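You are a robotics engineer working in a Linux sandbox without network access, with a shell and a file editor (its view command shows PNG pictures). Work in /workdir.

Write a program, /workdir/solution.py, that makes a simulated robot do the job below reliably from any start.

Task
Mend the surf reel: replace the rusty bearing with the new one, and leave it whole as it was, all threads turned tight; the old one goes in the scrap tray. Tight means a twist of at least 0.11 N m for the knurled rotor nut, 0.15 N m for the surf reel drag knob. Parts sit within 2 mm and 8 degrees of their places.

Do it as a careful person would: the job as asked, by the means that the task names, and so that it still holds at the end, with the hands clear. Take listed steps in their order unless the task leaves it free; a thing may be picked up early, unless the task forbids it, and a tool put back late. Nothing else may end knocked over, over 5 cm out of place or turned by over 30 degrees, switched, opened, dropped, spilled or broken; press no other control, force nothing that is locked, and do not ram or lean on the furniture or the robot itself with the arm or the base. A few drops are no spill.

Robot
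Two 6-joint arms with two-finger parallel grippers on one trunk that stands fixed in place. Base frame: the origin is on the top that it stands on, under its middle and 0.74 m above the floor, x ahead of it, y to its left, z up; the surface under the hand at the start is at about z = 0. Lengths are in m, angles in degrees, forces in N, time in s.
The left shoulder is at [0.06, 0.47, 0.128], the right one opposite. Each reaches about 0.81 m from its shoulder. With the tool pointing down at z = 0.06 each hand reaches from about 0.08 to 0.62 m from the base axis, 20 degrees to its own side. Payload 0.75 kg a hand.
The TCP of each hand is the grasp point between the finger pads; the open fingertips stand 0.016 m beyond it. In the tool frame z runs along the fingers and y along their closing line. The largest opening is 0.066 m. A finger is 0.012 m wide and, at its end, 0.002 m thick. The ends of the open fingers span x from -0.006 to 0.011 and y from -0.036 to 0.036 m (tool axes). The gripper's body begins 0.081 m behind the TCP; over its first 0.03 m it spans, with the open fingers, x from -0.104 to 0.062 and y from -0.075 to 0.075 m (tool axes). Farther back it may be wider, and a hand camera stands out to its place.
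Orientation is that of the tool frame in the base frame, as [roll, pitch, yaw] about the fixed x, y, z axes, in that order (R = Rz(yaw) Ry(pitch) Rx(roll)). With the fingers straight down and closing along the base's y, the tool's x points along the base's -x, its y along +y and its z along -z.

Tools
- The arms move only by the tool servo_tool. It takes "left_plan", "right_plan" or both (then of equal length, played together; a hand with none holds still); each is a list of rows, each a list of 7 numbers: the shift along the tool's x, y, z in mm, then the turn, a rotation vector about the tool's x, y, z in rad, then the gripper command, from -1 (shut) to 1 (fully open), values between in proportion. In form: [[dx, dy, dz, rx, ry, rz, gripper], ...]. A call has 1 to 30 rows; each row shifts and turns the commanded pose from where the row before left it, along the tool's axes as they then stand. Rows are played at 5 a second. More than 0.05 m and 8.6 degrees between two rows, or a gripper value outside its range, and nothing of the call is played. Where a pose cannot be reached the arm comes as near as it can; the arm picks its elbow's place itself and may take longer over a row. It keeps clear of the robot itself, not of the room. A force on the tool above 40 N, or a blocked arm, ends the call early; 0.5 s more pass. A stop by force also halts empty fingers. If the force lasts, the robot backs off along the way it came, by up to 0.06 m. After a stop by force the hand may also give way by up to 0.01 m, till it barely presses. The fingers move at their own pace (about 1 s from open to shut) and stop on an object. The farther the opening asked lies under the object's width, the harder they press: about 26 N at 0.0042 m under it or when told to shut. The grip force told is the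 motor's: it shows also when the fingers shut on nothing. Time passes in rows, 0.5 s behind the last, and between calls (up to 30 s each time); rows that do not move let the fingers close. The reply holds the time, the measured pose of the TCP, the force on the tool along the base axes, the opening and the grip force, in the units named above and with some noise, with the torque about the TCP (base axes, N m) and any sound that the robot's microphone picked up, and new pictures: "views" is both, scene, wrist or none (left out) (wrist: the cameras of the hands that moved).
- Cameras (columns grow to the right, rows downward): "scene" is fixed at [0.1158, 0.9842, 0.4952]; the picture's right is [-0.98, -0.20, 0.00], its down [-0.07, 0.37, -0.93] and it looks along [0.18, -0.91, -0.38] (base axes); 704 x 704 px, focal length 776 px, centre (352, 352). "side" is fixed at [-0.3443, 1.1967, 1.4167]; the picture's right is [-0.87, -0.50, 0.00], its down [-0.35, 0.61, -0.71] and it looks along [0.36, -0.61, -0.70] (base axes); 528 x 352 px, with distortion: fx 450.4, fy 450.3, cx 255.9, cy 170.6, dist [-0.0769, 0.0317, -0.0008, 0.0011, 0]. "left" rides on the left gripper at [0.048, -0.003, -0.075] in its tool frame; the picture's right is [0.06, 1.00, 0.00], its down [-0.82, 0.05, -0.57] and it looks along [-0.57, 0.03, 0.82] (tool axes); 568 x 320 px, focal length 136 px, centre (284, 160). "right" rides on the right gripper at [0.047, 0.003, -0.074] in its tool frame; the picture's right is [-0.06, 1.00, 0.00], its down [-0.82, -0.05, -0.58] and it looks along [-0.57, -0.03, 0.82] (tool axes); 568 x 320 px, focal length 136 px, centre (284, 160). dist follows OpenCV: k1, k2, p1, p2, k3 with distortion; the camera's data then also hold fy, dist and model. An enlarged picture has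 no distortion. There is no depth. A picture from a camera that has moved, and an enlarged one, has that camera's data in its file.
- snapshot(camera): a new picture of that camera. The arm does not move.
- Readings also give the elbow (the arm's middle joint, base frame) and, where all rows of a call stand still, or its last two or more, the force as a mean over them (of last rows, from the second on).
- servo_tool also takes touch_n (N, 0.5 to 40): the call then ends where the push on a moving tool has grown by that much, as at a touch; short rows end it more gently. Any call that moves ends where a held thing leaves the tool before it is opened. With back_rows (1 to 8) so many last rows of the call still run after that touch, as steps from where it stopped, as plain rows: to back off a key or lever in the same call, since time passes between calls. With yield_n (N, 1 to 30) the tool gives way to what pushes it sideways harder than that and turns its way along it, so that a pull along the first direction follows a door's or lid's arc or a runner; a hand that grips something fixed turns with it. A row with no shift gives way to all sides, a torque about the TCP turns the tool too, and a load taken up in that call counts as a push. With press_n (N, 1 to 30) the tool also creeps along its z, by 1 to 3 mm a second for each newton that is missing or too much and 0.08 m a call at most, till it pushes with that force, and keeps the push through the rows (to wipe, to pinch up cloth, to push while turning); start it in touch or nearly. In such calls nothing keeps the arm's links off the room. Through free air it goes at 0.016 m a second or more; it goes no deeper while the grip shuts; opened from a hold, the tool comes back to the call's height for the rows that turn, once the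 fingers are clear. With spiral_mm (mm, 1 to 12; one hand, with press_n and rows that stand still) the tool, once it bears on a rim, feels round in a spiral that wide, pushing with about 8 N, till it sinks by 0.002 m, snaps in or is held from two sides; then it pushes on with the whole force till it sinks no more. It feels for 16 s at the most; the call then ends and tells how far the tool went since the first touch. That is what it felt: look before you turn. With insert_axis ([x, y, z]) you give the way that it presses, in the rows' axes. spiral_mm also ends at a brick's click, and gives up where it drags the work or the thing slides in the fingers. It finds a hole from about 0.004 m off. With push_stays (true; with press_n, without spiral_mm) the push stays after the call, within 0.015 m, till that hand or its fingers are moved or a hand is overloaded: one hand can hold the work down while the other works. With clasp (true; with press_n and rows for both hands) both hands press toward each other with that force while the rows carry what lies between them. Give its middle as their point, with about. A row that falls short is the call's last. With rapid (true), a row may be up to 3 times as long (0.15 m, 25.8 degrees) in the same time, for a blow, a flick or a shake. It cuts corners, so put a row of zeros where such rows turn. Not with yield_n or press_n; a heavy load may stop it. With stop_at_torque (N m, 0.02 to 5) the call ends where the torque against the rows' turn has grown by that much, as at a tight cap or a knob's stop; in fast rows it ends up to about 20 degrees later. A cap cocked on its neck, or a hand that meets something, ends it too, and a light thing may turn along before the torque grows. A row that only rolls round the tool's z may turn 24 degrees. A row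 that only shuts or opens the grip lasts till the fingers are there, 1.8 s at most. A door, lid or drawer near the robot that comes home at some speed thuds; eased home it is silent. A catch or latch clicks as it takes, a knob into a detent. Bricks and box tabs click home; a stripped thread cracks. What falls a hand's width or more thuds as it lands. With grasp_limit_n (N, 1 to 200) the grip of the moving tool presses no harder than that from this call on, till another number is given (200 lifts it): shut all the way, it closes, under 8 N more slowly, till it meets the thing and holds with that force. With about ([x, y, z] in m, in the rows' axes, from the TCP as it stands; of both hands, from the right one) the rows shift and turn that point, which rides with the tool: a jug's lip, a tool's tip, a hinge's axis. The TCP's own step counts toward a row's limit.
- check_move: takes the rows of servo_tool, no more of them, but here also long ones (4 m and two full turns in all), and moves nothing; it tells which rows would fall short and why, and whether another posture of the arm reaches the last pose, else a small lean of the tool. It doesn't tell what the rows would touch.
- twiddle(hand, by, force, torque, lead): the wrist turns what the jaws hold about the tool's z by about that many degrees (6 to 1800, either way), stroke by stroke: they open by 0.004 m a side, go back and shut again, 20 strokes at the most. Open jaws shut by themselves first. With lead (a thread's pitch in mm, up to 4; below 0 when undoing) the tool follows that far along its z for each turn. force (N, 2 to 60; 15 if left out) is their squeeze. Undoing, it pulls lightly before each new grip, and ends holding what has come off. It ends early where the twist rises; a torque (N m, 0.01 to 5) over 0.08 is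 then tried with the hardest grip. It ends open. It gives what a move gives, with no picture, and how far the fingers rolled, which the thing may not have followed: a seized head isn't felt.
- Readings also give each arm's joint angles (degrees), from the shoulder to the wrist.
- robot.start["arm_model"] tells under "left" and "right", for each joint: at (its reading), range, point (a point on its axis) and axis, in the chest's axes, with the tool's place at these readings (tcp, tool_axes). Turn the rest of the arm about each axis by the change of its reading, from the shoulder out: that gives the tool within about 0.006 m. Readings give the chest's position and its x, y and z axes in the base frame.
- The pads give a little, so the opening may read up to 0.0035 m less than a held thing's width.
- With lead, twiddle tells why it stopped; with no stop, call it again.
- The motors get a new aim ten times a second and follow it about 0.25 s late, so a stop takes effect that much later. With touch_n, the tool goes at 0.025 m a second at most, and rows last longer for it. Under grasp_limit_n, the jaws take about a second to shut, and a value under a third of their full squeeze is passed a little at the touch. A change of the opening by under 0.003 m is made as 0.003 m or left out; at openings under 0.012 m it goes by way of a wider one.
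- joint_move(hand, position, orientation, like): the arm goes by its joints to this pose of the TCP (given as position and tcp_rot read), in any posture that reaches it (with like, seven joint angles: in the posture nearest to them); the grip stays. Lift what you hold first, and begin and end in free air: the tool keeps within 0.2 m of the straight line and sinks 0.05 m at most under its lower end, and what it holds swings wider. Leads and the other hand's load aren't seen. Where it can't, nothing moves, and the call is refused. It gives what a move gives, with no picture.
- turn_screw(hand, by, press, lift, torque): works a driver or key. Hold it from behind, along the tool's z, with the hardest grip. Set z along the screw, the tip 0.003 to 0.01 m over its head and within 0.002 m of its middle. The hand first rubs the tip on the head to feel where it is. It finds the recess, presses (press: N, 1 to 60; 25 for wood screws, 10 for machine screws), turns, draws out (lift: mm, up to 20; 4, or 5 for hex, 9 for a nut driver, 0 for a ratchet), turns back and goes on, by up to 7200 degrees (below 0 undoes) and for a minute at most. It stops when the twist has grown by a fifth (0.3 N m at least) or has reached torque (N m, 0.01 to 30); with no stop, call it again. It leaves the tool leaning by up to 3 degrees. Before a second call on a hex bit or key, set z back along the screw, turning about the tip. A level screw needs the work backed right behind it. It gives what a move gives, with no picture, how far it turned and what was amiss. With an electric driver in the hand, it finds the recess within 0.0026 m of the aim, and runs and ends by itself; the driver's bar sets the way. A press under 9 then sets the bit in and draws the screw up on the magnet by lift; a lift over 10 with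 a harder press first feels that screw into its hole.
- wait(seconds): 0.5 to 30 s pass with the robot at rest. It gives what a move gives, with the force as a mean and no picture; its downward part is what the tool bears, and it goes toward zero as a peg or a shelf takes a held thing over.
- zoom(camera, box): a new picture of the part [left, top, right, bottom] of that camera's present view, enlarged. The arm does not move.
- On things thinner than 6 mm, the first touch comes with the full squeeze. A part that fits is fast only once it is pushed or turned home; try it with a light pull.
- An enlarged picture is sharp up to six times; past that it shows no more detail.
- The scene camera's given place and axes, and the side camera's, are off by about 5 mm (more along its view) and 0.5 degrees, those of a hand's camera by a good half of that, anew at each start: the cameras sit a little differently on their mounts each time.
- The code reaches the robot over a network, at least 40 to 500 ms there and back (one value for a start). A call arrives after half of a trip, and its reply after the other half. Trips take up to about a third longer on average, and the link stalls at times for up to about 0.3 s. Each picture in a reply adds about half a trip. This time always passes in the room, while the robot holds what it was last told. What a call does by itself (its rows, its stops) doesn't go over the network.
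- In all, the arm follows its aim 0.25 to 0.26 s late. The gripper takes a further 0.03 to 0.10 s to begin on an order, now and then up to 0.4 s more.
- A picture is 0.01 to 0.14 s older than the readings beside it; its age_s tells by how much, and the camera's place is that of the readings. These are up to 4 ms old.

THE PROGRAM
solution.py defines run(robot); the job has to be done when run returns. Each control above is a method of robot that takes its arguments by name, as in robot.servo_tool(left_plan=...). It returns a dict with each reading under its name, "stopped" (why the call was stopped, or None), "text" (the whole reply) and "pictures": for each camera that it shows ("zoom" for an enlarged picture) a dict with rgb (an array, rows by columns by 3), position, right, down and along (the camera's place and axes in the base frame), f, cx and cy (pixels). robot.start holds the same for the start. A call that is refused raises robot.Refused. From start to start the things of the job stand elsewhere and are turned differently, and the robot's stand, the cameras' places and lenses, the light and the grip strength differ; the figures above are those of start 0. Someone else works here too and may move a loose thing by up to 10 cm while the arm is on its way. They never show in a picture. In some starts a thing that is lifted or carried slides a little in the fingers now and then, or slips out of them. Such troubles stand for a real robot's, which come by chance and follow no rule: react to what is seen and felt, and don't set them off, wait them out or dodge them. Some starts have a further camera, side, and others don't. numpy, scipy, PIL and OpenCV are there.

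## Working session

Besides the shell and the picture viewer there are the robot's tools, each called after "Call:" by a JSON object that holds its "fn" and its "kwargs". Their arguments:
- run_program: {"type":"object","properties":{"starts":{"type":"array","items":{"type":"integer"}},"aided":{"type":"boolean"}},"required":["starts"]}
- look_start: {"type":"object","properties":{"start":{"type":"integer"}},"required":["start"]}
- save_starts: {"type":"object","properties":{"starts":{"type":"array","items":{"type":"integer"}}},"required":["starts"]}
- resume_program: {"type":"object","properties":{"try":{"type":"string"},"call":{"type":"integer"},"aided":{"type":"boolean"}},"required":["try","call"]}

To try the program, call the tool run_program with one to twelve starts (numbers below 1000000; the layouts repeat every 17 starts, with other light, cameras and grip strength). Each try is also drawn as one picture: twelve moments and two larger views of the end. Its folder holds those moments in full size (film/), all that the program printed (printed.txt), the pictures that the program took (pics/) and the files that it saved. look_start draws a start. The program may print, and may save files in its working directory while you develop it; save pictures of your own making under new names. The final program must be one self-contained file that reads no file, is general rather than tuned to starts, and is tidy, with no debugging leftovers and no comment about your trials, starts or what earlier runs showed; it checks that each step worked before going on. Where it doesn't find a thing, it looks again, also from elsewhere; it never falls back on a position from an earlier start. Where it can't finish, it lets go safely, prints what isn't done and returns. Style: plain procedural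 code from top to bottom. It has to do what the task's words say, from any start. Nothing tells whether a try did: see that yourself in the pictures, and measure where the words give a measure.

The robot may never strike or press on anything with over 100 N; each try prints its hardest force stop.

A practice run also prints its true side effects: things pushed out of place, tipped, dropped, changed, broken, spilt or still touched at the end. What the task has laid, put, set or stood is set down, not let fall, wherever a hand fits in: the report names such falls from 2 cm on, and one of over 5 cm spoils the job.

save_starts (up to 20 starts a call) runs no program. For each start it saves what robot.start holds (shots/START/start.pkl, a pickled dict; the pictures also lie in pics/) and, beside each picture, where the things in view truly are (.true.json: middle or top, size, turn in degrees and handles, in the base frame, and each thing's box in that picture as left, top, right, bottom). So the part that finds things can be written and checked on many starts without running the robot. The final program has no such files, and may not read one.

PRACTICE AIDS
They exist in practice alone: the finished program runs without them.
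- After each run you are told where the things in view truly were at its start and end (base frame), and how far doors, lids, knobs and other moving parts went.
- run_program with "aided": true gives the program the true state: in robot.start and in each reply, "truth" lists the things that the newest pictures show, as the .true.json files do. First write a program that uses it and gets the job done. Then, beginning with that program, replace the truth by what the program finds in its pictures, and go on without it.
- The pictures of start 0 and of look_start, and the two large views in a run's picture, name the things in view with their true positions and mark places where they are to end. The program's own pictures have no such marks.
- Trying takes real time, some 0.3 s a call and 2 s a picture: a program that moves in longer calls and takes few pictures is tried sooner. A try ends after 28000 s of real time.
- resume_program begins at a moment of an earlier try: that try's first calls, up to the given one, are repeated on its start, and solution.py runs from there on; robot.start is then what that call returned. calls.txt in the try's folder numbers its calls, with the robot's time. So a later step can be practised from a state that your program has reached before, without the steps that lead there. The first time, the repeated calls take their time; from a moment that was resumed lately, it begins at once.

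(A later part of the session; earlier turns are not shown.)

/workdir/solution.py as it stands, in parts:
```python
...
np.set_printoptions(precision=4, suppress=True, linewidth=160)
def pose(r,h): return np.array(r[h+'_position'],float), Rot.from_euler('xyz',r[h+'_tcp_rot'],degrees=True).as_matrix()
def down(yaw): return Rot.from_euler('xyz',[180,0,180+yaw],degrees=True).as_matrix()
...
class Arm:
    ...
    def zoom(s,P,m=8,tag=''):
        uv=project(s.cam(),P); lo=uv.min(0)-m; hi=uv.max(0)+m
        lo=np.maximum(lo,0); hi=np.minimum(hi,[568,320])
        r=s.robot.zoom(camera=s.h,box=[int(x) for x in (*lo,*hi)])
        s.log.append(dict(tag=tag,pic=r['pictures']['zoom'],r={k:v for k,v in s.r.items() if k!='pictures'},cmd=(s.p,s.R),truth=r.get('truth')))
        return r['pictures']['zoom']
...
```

View /workdir/v/a.png

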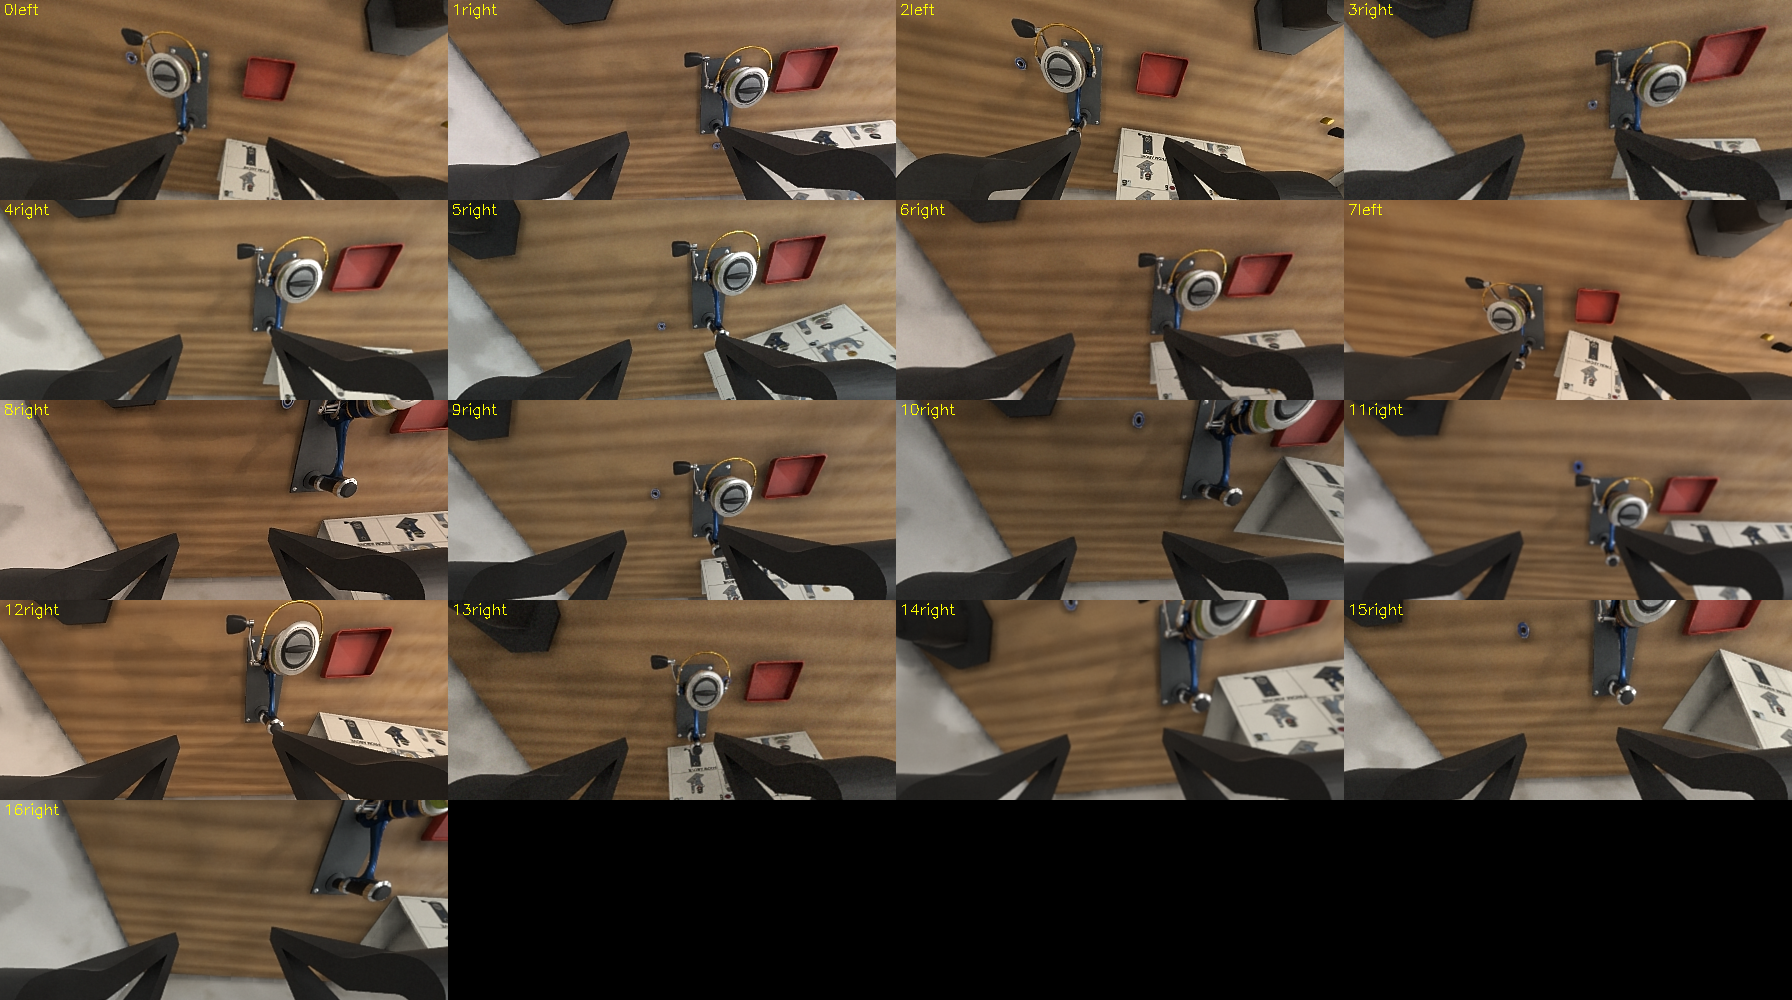

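```bash
mkdir -p /workdir/src; cd /workdir; cat > src/a_base.py <<'E'
"""Replace the rusty bearing of the surf reel and put the reel together again."""
import itertools
from types import SimpleNamespace

import cv2
import numpy as np
from scipy.spatial.transform import Rotation

MM = 0.001
UP = np.array([0.0, 0.0, 1.0])


class GiveUp(Exception):
    """A step cannot be finished."""


# ---------------------------------------------------------------- geometry

def frame(position=(0, 0, 0), rotation=np.eye(3)):
    pose = np.eye(4)
    pose[:3, :3], pose[:3, 3] = rotation, position
    return pose


def turned(vector):
    return cv2.Rodrigues(np.array(vector, float))[0]


def turn_of(rotation):
    return Rotation.from_matrix(rotation).as_rotvec()


def carry(pose, points):
    return np.asarray(points, float) @ pose[:3, :3].T + pose[:3, 3]


def inverse(pose):
    return frame(-pose[:3, :3].T @ pose[:3, 3], pose[:3, :3].T)


def shifted(pose, shift):
    return frame(pose[:3, 3] + shift, pose[:3, :3])


def nudged(pose, step):
    """The pose shifted by step[:3] and turned about its own origin by step[3:]."""
    return frame(pose[:3, 3] + step[:3], turned(step[3:]) @ pose[:3, :3])


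def gap(start, goal):
    return np.r_[goal[:3, 3] - start[:3, 3], turn_of(goal[:3, :3] @ start[:3, :3].T)]


def yawed(degrees):
    return turned(np.radians(degrees) * UP)


def downward(yaw):
    """Fingers straight down, the hand's camera looking along the heading yaw."""
    return yawed(yaw) @ np.diag([-1.0, 1.0, -1.0])


def heading(vector):
    return np.degrees(np.arctan2(vector[1], vector[0]))


def wrapped(degrees, period=360):
    return (degrees + period / 2) % period - period / 2


def circle(count):
    angles = np.linspace(0, 2 * np.pi, count, endpoint=False)
    return np.c_[np.cos(angles), np.sin(angles), np.zeros(count)]


E
cat > src/b_arm.py <<'E'
# ---------------------------------------------------------------- arms

JOINTS = [0, 1, 3, 4, 5, 6]
PLAY = np.radians([0.10, 0.70, 0.32, 0.15, 0.22, 0.12])   # half the friction band of each joint
FULL_WIDTH = 66 * MM
TIP = 16 * MM                                             # fingertips beyond the TCP


def new_hand(robot, name):
    model, chest = robot.start['arm_model'][name], np.array(robot.start['chest position'])
    axes = np.array(model['axis'])[JOINTS]
    hand = SimpleNamespace(
        robot=robot, name=name, grip=1.0, offsets=np.zeros(6), way=np.zeros(6), located=False,
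        zero=np.radians(model['at'])[JOINTS], limits=np.radians(model['range'])[JOINTS],
        pivots=np.array(model['point'])[JOINTS] + chest, axes=axes / np.linalg.norm(axes, axis=1)[:, None],
        tool=frame(model['tcp'] + chest, Rotation.from_matrix(np.transpose(model['tool_axes'])).as_matrix()))
    note(hand, robot.start)
    hand.sent = hand.joints.copy()
    hand.told_mount = inverse(forward(hand, hand.joints)[0]) @ camera_pose(robot.start['pictures'][name])
    hand.mount = hand.told_mount
    return hand


def forward(hand, joints):
    """Tool pose, Jacobian and joint places at these joint angles."""
    pose, pivots, axes = np.eye(4), np.zeros((6, 3)), np.zeros((6, 3))
    for j in range(6):
        pivots[j], axes[j] = carry(pose, hand.pivots[j]), pose[:3, :3] @ hand.axes[j]
        turn = turned(hand.axes[j] * (joints[j] - hand.zero[j]))
        pose = pose @ frame(hand.pivots[j] - turn @ hand.pivots[j], turn)
    pose = pose @ hand.tool
    return pose, np.r_[np.cross(axes, pose[:3, 3] - pivots).T, axes.T], pivots


def solve(hand, goal, joints):
    """Joint angles near the given ones that put the tool at the goal, or None."""
    for _ in range(30):
        pose, jacobian, _ = forward(hand, joints)
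        miss = gap(pose, goal)
        if np.abs(miss).max() < 1e-5:
            return joints
        step = np.linalg.solve(jacobian.T @ jacobian + 1e-7 * np.eye(6), jacobian.T @ miss)
        joints = joints + step * min(1, 0.4 / np.abs(step).max())
    return None


def note(hand, reply):
    """Take over the readings of a reply."""
    read = frame(reply[hand.name + '_position'],
                 Rotation.from_euler('xyz', reply[hand.name + '_tcp_rot'], degrees=True).as_matrix())
    coarse = np.radians(reply[hand.name + '_joint angles'])[JOINTS]
    fine = solve(hand, read, coarse)
    hand.joints = fine if fine is not None and np.abs(fine - coarse).max() < 0.01 else coarse
    hand.width = reply[hand.name + '_grip_width']
    hand.reply = reply


def tool_pose(hand):
    """Where the tool truly is, as far as the pictures have told."""
    return forward(hand, hand.joints + hand.offsets)[0]


def play(hand, rows, **options):
    """Play rows; True if they all ran to their end."""
    for first in range(0, len(rows), 30):
        plan = [[float(v) for v in row] for row in rows[first:first + 30]]
        note(hand, hand.robot.servo_tool(**{hand.name + '_plan': plan}, **options))
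        if hand.reply['stopped'] or 'short' in hand.reply['text']:
            log('stopped', hand.reply['stopped'], [l for l in hand.reply['text'].split('\n') if 'short' in l])  # DEV
            forget_lag(hand)
            return False
    return True


def forget_lag(hand):
    hand.sent, hand.way = hand.joints.copy(), np.zeros(6)


def still(hand, count=1):
    return [[0] * 6 + [hand.grip]] * count


def follow(hand, path, rest=1, **options):
    """Drive the joints through the path, leading each by its friction band where it turns round."""
    lag, turning_point, rows = hand.sent - hand.joints, hand.joints.copy(), []
    for joints in path:
        moved = np.abs(joints - turning_point) > np.radians(0.04)
        way = np.where(moved, np.sign(joints - turning_point), hand.way)
        lag += (way - hand.way) * PLAY
        turning_point[moved], hand.way = joints[moved], way
        step = inverse(forward(hand, hand.sent)[0]) @ forward(hand, joints + lag)[0]
        hand.sent = joints + lag
        rows.append([*step[:3, 3] / MM, *turn_of(step[:3, :3]), hand.grip])
    return play(hand, rows + still(hand, rest), **options)


def line_to(hand, goal, stride):
    """Joint path that takes the tool straight to the goal, or None where it is out of reach."""
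    start, joints = tool_pose(hand), hand.joints + hand.offsets
    way = gap(start, goal)
    end = solve(hand, goal, posture_for(hand, goal))
    if end is None:
        return None
    roll = wrapped(heading(goal[:3, 1]) - heading(start[:3, 1]))
    joint_roll = np.degrees((end - joints) @ forward(hand, joints)[1][5])
    roll += 360 * round((joint_roll - roll) / 360)
    lean = turn_of(yawed(-roll) @ goal[:3, :3] @ start[:3, :3].T)
    count = int(np.ceil(max(np.linalg.norm(way[:3]) / stride, np.hypot(roll, np.degrees(np.linalg.norm(lean))) / 6.2, 1)))
    path = []
    for part in np.arange(1, count + 1) / count:
        pose = frame(start[:3, 3] + part * way[:3], yawed(part * roll) @ turned(part * lean) @ start[:3, :3])
        joints = solve(hand, pose, joints)
        if joints is None:
            return None
        path.append(joints - hand.offsets)
    return path


def posture_for(hand, goal):
    """Elbow-up joint angles about right for the goal."""
    sign = hand.axes[0, 2]
    swing = heading(carry(goal, [0, 0, -0.2]) - hand.pivots[1])
    roll = wrapped(swing - heading(goal[:3, 1]) + 90)
    return np.radians([sign * swing, 10, 70, 0, 100, -np.sign(hand.axes[5, 2]) * roll])


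def move(hand, goal, stride=0.035, **options):
    path = line_to(hand, goal, stride)
    if path is None:
        raise GiveUp('the %s hand cannot reach %s' % (hand.name, goal[:3, 3].round(3)))
    return follow(hand, path, **options)


def settle(hand, goal, across=0.5 * MM, height=1.5 * MM, tilt=0.8, tries=8):
    """Close in on a nearby goal; the sticky wrist is left alone while the tilt is good enough."""
    for attempt in range(tries + 1):
        pose, jacobian, _ = forward(hand, hand.joints + hand.offsets)
        miss = gap(pose, goal)
        askew = np.degrees(np.linalg.norm(miss[3:5])) > tilt or np.degrees(abs(miss[5])) > 1.5
        level = abs(miss[2]) < height
        if np.linalg.norm(miss[:2]) < across and level and not askew:
            log('settled', attempt, (miss[:3] / MM).round(1), np.degrees(miss[3:]).round(1))  # DEV
            return True
        if attempt == tries:
            break
        step = np.zeros(6)
        if askew:
            step = np.linalg.solve(jacobian, miss)
        else:
            weight = np.array([1, 1, 0.15 if level else 1])
            lever = jacobian[:3, :3] * weight[:, None]
            step[:3] = np.linalg.solve(lever.T @ lever + np.diag([1e-5, 2e-3 if level else 1e-4, 1e-4]),
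                                       lever.T @ (miss[:3] * weight))
        step *= min(1, np.radians(2.5) / np.abs(step).max())
        follow(hand, [hand.joints + step], rest=1)
    log('NOT settled', (miss[:3] / MM).round(1), np.degrees(miss[3:]).round(1))  # DEV
    return False


def set_width(hand, width, **options):
    hand.grip = float(np.clip(2 * width / FULL_WIDTH - 1, -1, 1))
    play(hand, still(hand, 3), **options)


E
cat > src/c_see.py <<'E'
# ---------------------------------------------------------------- pictures

RED, BLUE, GREY = np.array([1.0, 0, 0]), np.array([0, 0, 1.0]), np.ones(3) / 3


def camera_pose(picture):
    axes = np.c_[picture['right'], picture['down'], picture['along']]
    return frame(picture['position'], Rotation.from_matrix(axes).as_matrix())


def view_of(hand, picture):
    """A picture of the hand's camera with the camera's true pose."""
    joints = solve(hand, camera_pose(picture) @ inverse(hand.told_mount), hand.joints)
    joints = hand.joints if joints is None else joints
    tool = forward(hand, joints + hand.offsets)[0]
    return SimpleNamespace(
        rgb=cv2.GaussianBlur(np.asarray(picture['rgb'], np.float32), (0, 0), 0.8), joints=joints, tool=tool,
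        pose=tool @ hand.mount, f=picture['f'], centre=np.array([picture['cx'], picture['cy']]) - 0.5)


def project(view, points, pose=None):
    local = carry(inverse(view.pose if pose is None else pose), points)
    return view.centre + view.f * local[..., :2] / np.maximum(local[..., 2:], 0.005)


def look(hand, points=None, margin=5):
    """A new picture, enlarged round the points if there are any."""
    if points is None:
        return keep(hand, view_of(hand, hand.robot.snapshot(camera=hand.name)['pictures'][hand.name]))
    whole = hand.robot.start['pictures'][hand.name]
    size = np.array(whole['rgb'].shape[1::-1])
    pixels = project(SimpleNamespace(pose=tool_pose(hand) @ hand.mount, f=whole['f'],
                                     centre=np.array([whole['cx'], whole['cy']])), points)
    low, high = np.clip(pixels.min(0) - margin, 0, size), np.clip(pixels.max(0) + margin, 0, size)
    half = size / 2 * np.clip(((high - low) / size).max(), 1 / 6, 1)
    middle = np.clip((low + high) / 2, half, size - half)
    box = [int(round(v)) for v in (*(middle - half), *(middle + half))]
    return keep(hand, view_of(hand, hand.robot.zoom(camera=hand.name, box=box)['pictures']['zoom']))


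def colours(view, pixels):
    """Colours at the pixels, NaN outside the picture."""
    grid = np.clip(pixels, -9999, 9999).astype(np.float32).reshape(-1, pixels.shape[-2], 2)
    found = cv2.remap(view.rgb, grid, None, cv2.INTER_LINEAR, borderValue=(np.nan,) * 3)
    return found.reshape(*pixels.shape[:-1], 3)


def woodiness(rgb):
    return (rgb[..., 0] - rgb[..., 2]) / (rgb[..., 0] + rgb[..., 2] + 12)


def plan_view(view, middle, half, step):
    """The picture redrawn on the level plane through middle: rows along x, columns along y."""
    ticks = np.arange(-round(half / step), round(half / step) + 1) * step
    points = np.stack(np.meshgrid(ticks, ticks, [0.0], indexing='ij'), -1)[:, :, 0] + middle
    return colours(view, project(view, points)), points


def edge(points, along, rising, channel):
    """Rows of an outline: a point, the edge's direction, the side where the channel is brighter, the channel."""
    return np.hstack(np.broadcast_arrays(np.asarray(points, float), along, rising, channel))


def ring_edge(middle, radius, count, sign, channel):
    """A level circle; sign 1 where it is brighter outside."""
    outward = circle(count)
    return edge(middle + radius * outward, np.cross(UP, outward), sign * outward, channel)


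def edge_pixels(view, outline, camera):
    points = outline[:, :3]
    pixels = project(view, points, camera)
    along = project(view, points + 1e-5 * outline[:, 3:6], camera) - pixels
    normals = along[:, ::-1] * [-1, 1] / (np.linalg.norm(along, axis=1)[:, None] + 1e-12)
    rising = project(view, points + 1e-5 * outline[:, 6:9], camera) - pixels
    return pixels, normals * np.sign((rising * normals).sum(1))[:, None]


def nearest_edges(view, outline, pixels, normals, reach):
    """For each outline point, the distance along its normal to the best edge, and whether there is one."""
    steps = np.arange(-reach - 1, reach + 1.01, 0.5)
    profile = colours(view, pixels[:, None] + steps[:, None] * normals[:, None])
    profile = (profile * outline[:, None, 9:]).sum(2)
    slope, steps = np.nan_to_num(profile[:, 2:] - profile[:, :-2], nan=-999), steps[1:-1]
    best = np.clip((slope * np.exp(-0.5 * (steps / reach) ** 2)).argmax(1), 1, len(steps) - 2)
    before, peak, after = (slope[np.arange(len(best)), best + k] for k in (-1, 0, 1))
    found = (peak > 3) & (peak >= before) & (peak >= after) & (before > -999) & (after > -999)
    return steps[best] + 0.25 * np.clip((before - after) / (before - 2 * peak + after - 1e-9), -2, 2), found


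def fit_outline(view, outline, camera_at, spread, reaches, start=None):
    """Fit the parameters of camera_at(parameters), the camera's pose in the outline's frame, to the edges.

    spread is how far each parameter is expected to lie from zero. Gives the parameters, which outline
    points lie on an edge, and the covariance of the parameters.
    """
    spread = np.array(spread, float)
    values = np.zeros(len(spread)) if start is None else start / spread
    for reach in reaches:
        pixels, normals = edge_pixels(view, outline, camera_at(values * spread))
        distance, found = nearest_edges(view, outline, pixels, normals, reach)
        slopes = np.transpose([((project(view, outline[:, :3], camera_at((values + step) * spread)) - pixels)
                                * normals).sum(1) / 1e-3 for step in np.eye(len(spread)) * 1e-3])
        change = np.zeros(len(spread))
        for scale in np.geomspace(reach, max(reach / 8, 0.5), 8):
            weights = found / (1 + ((distance - slopes @ change) / scale) ** 2) ** 2 / max(scale, 1) ** 2
            normal = slopes.T @ (weights[:, None] * slopes) + np.eye(len(spread))
            change = np.linalg.solve(normal, slopes.T @ (weights * distance) - values)
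        values = values + change
    return values * spread, found & (np.abs(distance - slopes @ change) < 1), np.linalg.inv(normal) * np.outer(spread, spread)


def contrast(view, outline, pixels, normals, reach):
    """How well edges stand at the pixels, for any number of leading axes."""
    sides = [(colours(view, pixels + k * reach * normals) * outline[:, 9:]).sum(-1) for k in (1, -1)]
    return np.tanh(np.nan_to_num(sides[0] - sides[1]) / 25).mean(-1)


def finger_outline(width):
    edges = []
    for side in (-1, 1):
        near = np.array([8.34 * MM, side * (width / 2 - 0.13 * MM), TIP])
        for start, way, lengths, rising in (
                (near + [0, side * 2.13 * MM, 0], [0.21, side * 0.417, -1], np.linspace(1, 14, 14), [1, 0, 0]),
                (near, [-1, 0, 0], np.linspace(1.2, 8.6, 10), [0, -side, 0]),
                (near - [9.82 * MM, 0, 0], [-0.357, side * 0.1, -1], np.linspace(1.5, 30, 14), [0, -side, 0])):
            edges.append(edge(start + np.outer(lengths * MM, way), way, rising, GREY))
    return np.vstack(edges)


def calibrate_mount(hand):
    """Find how the camera sits on the gripper from the outline of the open fingers."""
    outline = finger_outline(hand.width)
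    view = look(hand, carry(tool_pose(hand), outline[:, :3]), 16)
    pixels, normals = edge_pixels(view, outline, hand.told_mount)
    shifts = np.array(list(itertools.product(range(-10, 11), range(-10, 11), range(-10, 11, 2)))) * MM
    scores = contrast(view, outline, project(view, outline[:, :3] - shifts[:, None], hand.told_mount), normals, 4)
    step, good, _ = fit_outline(view, outline, lambda s: nudged(hand.told_mount, s), [4 * MM] * 3 + [0.004] * 3,
                                (6, 4, 3, 3), np.r_[shifts[scores.argmax()], 0, 0, 0])
    log('mount', hand.name, (step[:3] / MM).round(1), np.degrees(step[3:]).round(2), good.mean().round(2))  # DEV
    draw(view, outline, nudged(hand.told_mount, step), good, 'mount')  # DEV
    hand.mount = nudged(hand.told_mount, step)
    return good.mean() > 0.7


E
cat > src/dev.py <<'E'
# DEV helpers
import pickle, os
np.set_printoptions(precision=4, suppress=True, linewidth=170)
DEV = SimpleNamespace(n=0, robot=None, clock=0, views=[])
def log(*a):
    print(*a, flush=True)
def keep(hand, view):
    DEV.n += 1; view.n = DEV.n
    if DEV.robot is not None:
        os.makedirs('views', exist_ok=True)
        d = dict(view.__dict__); d['rgb'] = np.round(view.rgb).astype(np.uint8); d.update(hand=hand.name, width=hand.width, mount=hand.mount, offsets=hand.offsets)
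        pickle.dump(d, open('views/%03d.pkl' % DEV.n, 'wb'))
    return view
def draw(view, outline, camera, good, tag):
    im = np.ascontiguousarray(view.rgb[:, :, ::-1]).astype(np.uint8)
    for u, g in zip(project(view, outline[:, :3], camera), good):
        if np.abs(u).max() < 5000: cv2.circle(im, tuple(int(k) for k in u * 16), 12, (0, 255, 0) if g else (0, 0, 255), -1, cv2.LINE_AA, 4)
    os.makedirs('fits', exist_ok=True); cv2.imwrite('fits/%03d_%s.jpg' % (getattr(view, 'n', 0), tag), im)
def truth(reply, name):
    T = reply['truth']; T = T['things'] if isinstance(T, dict) else T
    return next((t for t in T if t['name'] == name), None)
def show(tag, hand):
    r = hand.reply; h = hand.name; T = tool_pose(hand)
    log(tag, 't', r['clock'], 'p', (T[:3, 3] / MM).round(1), 'tilt', np.degrees(T[:2, 2]).round(1), 'yaw', round(heading(T[:3, 1]) - 90, 1), 'F', r[h + '_wrist_force'], 'T', r[h + '_ft_torque'], 'w', r[h + '_grip_width'], r[h + '_finger_force'], r['stopped'] or '', extra(r))
def extra(r):
    return [l for l in r['text'].split('\n') if not l.startswith(('left_', 'right_', 'clock', 'chest', 'left joints', 'right joints'))]
def save_state(name, **k):
    def strip(v):
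        return SimpleNamespace(**{a: b for a, b in v.__dict__.items() if a not in ('robot', 'reply')}) if hasattr(v, 'robot') else v
    pickle.dump({a: strip(b) for a, b in k.items()}, open(name + '.pkl', 'wb'))
def load_state(robot, path):
    d = pickle.load(open('/workdir/runs/' + path + '.pkl', 'rb'))
    for v in d.values():
        if hasattr(v, 'told_mount'):
            v.robot = robot; note(v, robot.start)
    return d
def scene_zoom(robot, point, half=0.06, camera='scene'):
    c = DEV.scene; d = np.array(point) - c['position']; z = d @ c['along']
    u, v, k = c['cx'] + c['f'] * (d @ c['right']) / z, c['cy'] + c['f'] * (d @ c['down']) / z, c['f'] * half / z
    return robot.zoom(camera='scene', box=[int(max(0, u - k)), int(max(0, v - k)), int(min(704, u + k)), int(min(704, v + k))])


E
cat > src/d_stand.py <<'E'
# ---------------------------------------------------------------- the stand

PLATE = np.array([[-45, -44], [145, -44], [145, 44], [-45, 44]]) * MM    # the shaft stands at the origin
PLATE_TOP = 7.3 * MM
SCREWS = np.array([[x, y, 8] for x in (-36, 136.7) for y in (-36.3, 36.3)]) * MM
OFFSET_SPREAD = np.radians([0.6, 0.8, 0.8, 2.5, 2.5, 2.0])


def plate_outline(eye):
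    edges = [ring_edge(screw, 4.46 * MM, 12, -1, BLUE) for screw in SCREWS]
    for start, end in zip(PLATE, np.roll(PLATE, -1, 0)):
        along = np.r_[end - start, 0] / np.linalg.norm(end - start)
        outward = np.cross(along, UP)
        start = np.r_[start, 0 if (eye[:2] - start) @ outward[:2] > 0 else PLATE_TOP]
        lengths = np.arange(3 * MM, np.linalg.norm(end - start[:2]) - 2 * MM, 4.5 * MM)
        edges.append(edge(start + np.outer(lengths, along), along, outward, RED))
    return np.vstack(edges)


def reel_top_outline():
    return np.vstack([ring_edge(163.1 * MM * UP, 29 * MM, 40, -1, BLUE), ring_edge(164.7 * MM * UP, 23.65 * MM, 40, 1, BLUE),
                      ring_edge(167.4 * MM * UP, 16.35 * MM, 30, -1, BLUE)])


def match_plate(view, middle, yaws):
    """Pose of the plate in the plan view of a camera whose tilt is not yet known."""
    rgb, points = plan_view(view, np.r_[middle[:2], PLATE_TOP], 0.22, 2 * MM)
    wood = np.nan_to_num(np.clip((woodiness(rgb) - 0.16) / 0.06, -1, 1)).astype(np.float32)
    ticks = np.arange(-82, 83) * 2 * MM
    grid = np.stack(np.meshgrid(ticks, ticks, indexing='ij'), -1)
    best = (-np.inf, None)
    for yaw in yaws:
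        outside = (np.abs(grid @ yawed(yaw)[:2, :2] - PLATE.mean(0)) - np.ptp(PLATE, axis=0) / 2).max(-1)
        pattern = (np.clip(outside / (2 * MM), -1, 1) * (np.abs(outside) < 12 * MM)).astype(np.float32)
        scores = cv2.matchTemplate(wood, pattern, cv2.TM_CCORR) / np.abs(pattern).sum()
        row, column = np.unravel_index(scores.argmax(), scores.shape)
        if scores.max() > best[0]:
            best = scores.max(), frame(points[row + 82, column + 82] * [1, 1, 0], yawed(yaw))
    log('plate match', round(float(best[0]), 2), best[1][:2, 3], heading(best[1][:3, 0]))  # DEV
    return best[1]


def fit_stand(view, camera, tops, reaches):
    """The camera's pose in the stand's frame and its covariance, or None if the stand isn't seen well."""
    plate = plate_outline(camera[:3, 3])
    outline = np.vstack([plate] + tops)
    step, good, covariance = fit_outline(view, outline, lambda s: nudged(camera, s),
                                         [reaches[0] * MM] * 3 + [reaches[0] * 0.004] * 3, reaches)
    draw(view, outline, nudged(camera, step), good, 'stand')  # DEV
    log('stand fit', view.n, good[:48].sum(), good[48:len(plate)].sum(), good[len(plate):].sum(), (step[:3] / MM).round(1), np.degrees(step[3:]).round(2))  # DEV
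    return (nudged(camera, step), covariance) if good[:len(plate)].sum() >= 45 else None


def stand_box(stand, top):
    return carry(stand, np.r_[np.c_[PLATE, np.zeros(4)], top * UP + 0.03 * circle(8)])


def first_sight(hand, rough, yaws, tops):
    """A view of the stand and the camera's pose in the stand's frame, from a rough place alone."""
    view = look(hand, stand_box(rough, 0.165), 22)
    camera = inverse(match_plate(view, rough[:3, 3], yaws)) @ view.pose
    fitted = fit_stand(view, camera, [], (10, 8, 6, 4, 3, 3))
    if fitted and tops:
        fitted = fit_stand(view, fitted[0], tops, (6, 4, 3, 3))
    return view, fitted and fitted[0]


def place_stand(hand, view, camera):
    """The stand's pose in the base frame that needs the least joint offsets to explain the view."""
    seen = forward(hand, view.joints)[0] @ hand.mount @ inverse(camera)
    values = np.r_[np.zeros(6), seen[:2, 3], np.radians(heading(seen[:3, 0]))]
    for _ in range(4):
        stand = frame([*values[6:8], 0], turned(values[8] * UP))
        wanted = stand @ camera @ inverse(hand.mount)
        pose, jacobian, _ = forward(hand, view.joints + values[:6])
        slide = np.c_[np.eye(6)[:, :2], np.r_[np.cross(UP, wanted[:3, 3] - stand[:3, 3]), UP]]
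        weight = 1 / np.array([2 * MM] * 3 + [0.002] * 3)
        rows = np.r_[np.c_[jacobian, -slide] * weight[:, None], np.eye(9)[:6] / OFFSET_SPREAD[:, None]]
        values += np.linalg.lstsq(rows, np.r_[gap(pose, wanted) * weight, -values[:6] / OFFSET_SPREAD], rcond=None)[0]
    return frame([*values[6:8], 0], turned(values[8] * UP))


def adopt(hand, view, camera):
    """Correct the hand's joint offsets so that the view's camera has this pose in the base frame."""
    joints = solve(hand, camera @ inverse(hand.mount), view.joints + hand.offsets)
    if joints is None:
        return False
    hand.offsets, hand.located = joints - view.joints, True
    view.pose, view.tool = camera, camera @ inverse(hand.mount)
    return True


def locate(hand, stand, tops, top=0.165):
    """Correct the hand's pose by a new look at the stand."""
    view = look(hand, stand_box(stand, top))
    fitted = fit_stand(view, inverse(stand) @ view.pose, tops, (8, 5, 3, 3))
    return view if fitted and adopt(hand, view, stand @ fitted[0]) else None


E
cat > mk.sh <<'E'
#!/bin/bash
# usage: mk.sh main.py
cd /workdir; cat src/a_base.py src/dev.py src/[b-y]_*.py $1 > solution.py; python3 -m py_compile solution.py
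E
chmod +x mk.sh
cat > x1.py <<'E'
def park(h):
    move(h, frame([0.3, np.sign(h.pivots[0,1])*0.47, 0.33], downward(0)))
def begin(robot):
    DEV.robot=robot; DEV.scene=robot.start['pictures']['scene']
    R, L = new_hand(robot,'right'), new_hand(robot,'left')
    c=np.array(truth(robot.start,'surf reel spool')['centre'])*[1,1,0]
    h,o=(R,L) if c[1]<0 else (L,R)
    park(o); note(h,o.reply); calibrate_mount(h)
    g=frame(c+[0,0,.25],downward(0)); move(h,g); settle(h,g,2*MM,4*MM)
    view,cam=first_sight(h,frame(c),range(-12,13,3),[reel_top_outline()])
    stand=place_stand(h,view,cam); adopt(h,view,stand@cam); log('stand',stand[:3,3],heading(stand[:3,0]),np.degrees(h.offsets).round(2))
    return h,o,stand
def run(robot):
    h,o,stand=begin(robot)
    at=lambda p,yaw: stand@frame(np.array(p)*MM,downward(yaw))
    for p,yaw in [((0,0,215),0),((0,0,200),0),((0,0,215),90),((0,0,200),90)]:
        g=at(p,yaw); move(h,g); log((gap(tool_pose(h),g)[:3]/MM).round(1)); settle(h,g); locate(h,stand,[reel_top_outline()]); settle(h,g)
    set_width(h,0.046)
    g=at((0,0,187),90); move(h,g,0.005); settle(h,g,height=1*MM); show('at wing',h)
    save_state('s1',h=h,stand=stand)
    set_width(h,0,grasp_limit_n=10); show('shut',h)
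    scene_zoom(robot,carry(stand,[0,0,.17]),.04); look(h,carry(stand,.165*UP+.03*circle(8)))
    set_width(h,0.046)
    g=at((0,0,182),90); move(h,g,0.005); settle(h,g,height=.7*MM); show('at rim',h)
    set_width(h,0,grasp_limit_n=10); show('shut',h)
    scene_zoom(robot,carry(stand,[0,0,.17]),.04); look(h,carry(stand,.165*UP+.03*circle(8)))
E
./mk.sh x1.py
```

```text
(no output)
```

Call:
{"fn": "run_program", "kwargs": {"starts": [1], "aided": true}}

```text
start 1: the program ran to its end; ended at 55 s after 43 calls; force stops 0; side effects: sr knob is still touched; picture: runs/007_start1/film.png
truly, at the start (base frame, m): new bearing middle [0.482, -0.169, 0.005], turned 61.0 degrees; reel rotor middle [0.275, -0.18, 0.114], turned -90.0 degrees; surf reel spool middle [0.29, -0.18, 0.141], turned -90.0 degrees; surf reel drag knob middle [0.29, -0.18, 0.169], turned -90.0 degrees; scrap top [0.29, 0.01, 0.004], turned -90.0 degrees; yellow ferrule cap middle [0.345, 0.56, 0.009], turned 90.0 degrees; winding check middle [0.245, 0.56, 0.005], turned -90.0 degrees; tapered fore grip middle [0.375, 0.63, 0.017], turned -90.0 degrees; red lock nut middle [0.245, 0.63, 0.007], turned 90.0 degrees; reel seat middle [0.375, 0.7, 0.037], turned -90.0 degrees; scrap tray middle [0.29, 0.01, 0.012], turned -90.0 degrees
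truly, at the end (base frame, m): new bearing middle [0.482, -0.169, 0.005], turned 61.0 degrees; reel rotor middle [0.275, -0.18, 0.114], turned -90.0 degrees; surf reel spool middle [0.29, -0.18, 0.141], turned -90.0 degrees; surf reel drag knob middle [0.29, -0.18, 0.169], turned -90.0 degrees; scrap top [0.29, 0.01, 0.004], turned -90.0 degrees; scrap tray middle [0.29, 0.01, 0.012], turned -90.0 degrees; yellow ferrule cap middle [0.345, 0.56, 0.009], turned 90.0 degrees; winding check middle [0.245, 0.56, 0.005], turned -90.0 degrees; tapered fore grip middle [0.375, 0.63, 0.017], turned -90.0 degrees; red lock nut middle [0.245, 0.63, 0.007], turned 90.0 degrees; reel seat middle [0.375, 0.7, 0.037], turned -90.0 degrees; leaflet middle [0.541, 0.131, 0.133], turned -89.0 degrees
mount right [-2.3 -2.1  0.5] [ 0.05 -0.02  0.1 ] 0.84
settled 1 [-0.5 -1.4 -1.2] [-0.3 -0.  -0.1]
plate match 0.67 [ 0.29  -0.184] 0.0
stand fit 2 43 55 0 [-2.3 -0.2 -0.2] [ 0.54 -0.5  -1.55]
stand fit 2 46 54 96 [ 0.8 -0.2  0.6] [ 0.03  0.14 -0.01]
stand [ 0.2922 -0.1814  0.    ] 1.5652812121924427 [-0.   -0.05 -0.05  0.08 -0.55 -0.  ]
[ 0.3  1.1 -2.6]
settled 7 [-0.1 -0.4 -0.6] [ 0.   0.3 -0.1]
stand fit 3 47 60 97 [-0.4 -0.4  0. ] [-0.02 -0.06  0.13]
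settled 0 [ 0.2 -0.1 -0.7] [ 0.1  0.3 -0.3]
[ 1.3  0.2 -0.6]
settled 5 [ 0.1  0.4 -1.2] [-0.5 -0.1  0.3]
stand fit 4 45 55 91 [ 0.   0.1 -0.4] [-0.02  0.04  0.01]
settled 0 [ 0.2  0.3 -0.8] [-0.5 -0.1  0.3]
[ 0.1  1.4 -0. ]
settled 2 [0.3 0.1 0.8] [ 0.5  0.  -0.3]
stand fit 5 37 39 95 [-0.  -1.3 -0.3] [ 0.14 -0.07  0.06]
settled 3 [-0.3 -0.1  1.2] [ 0.5  0.1 -0.5]
[-1.4 -1.4 -1.3]
settled 1 [-0.2  0.   0.3] [-0.6  0.1  0.3]
stand fit 6 31 35 95 [-0.1  0.1  0.1] [-0.04  0.01  0.01]
settled 0 [-0.1  0.   0.2] [-0.5  0.1  0.3]
settled 1 [-0.3 -0.1  0.7] [ 0.3 -0.3 -0.1]
at wing t 42.4 p [ 292.5 -181.3  186.3] tilt [-0.3 -0.3] yaw -268.3 F [0.9, 2.5, 0.3] T [0.04, 0.0, 0.0] w 0.046 0.1  []
shut t 46.3 p [ 291.4 -181.3  187.2] tilt [ 0.2 -0.2] yaw -268.2 F [2.9, 3.4, 0.2] T [-0.01, 0.04, -0.01] w 0.0068 7.9  []
settled 1 [ 0.1 -0.4 -0. ] [-0.  -0.5  0.1]
at rim t 52.1 p [ 292.1 -181.   182. ] tilt [-0.5  0. ] yaw -268.5 F [2.0, 2.9, 1.5] T [-0.02, 0.03, -0.01] w 0.0458 0.1  []
shut t 53.9 p [ 291.6 -181.1  182. ] tilt [-0.5  0. ] yaw -268.4 F [2.0, 4.3, -0.7] T [-0.06, 0.12, -0.03] w 0.0387 9.0  []
```

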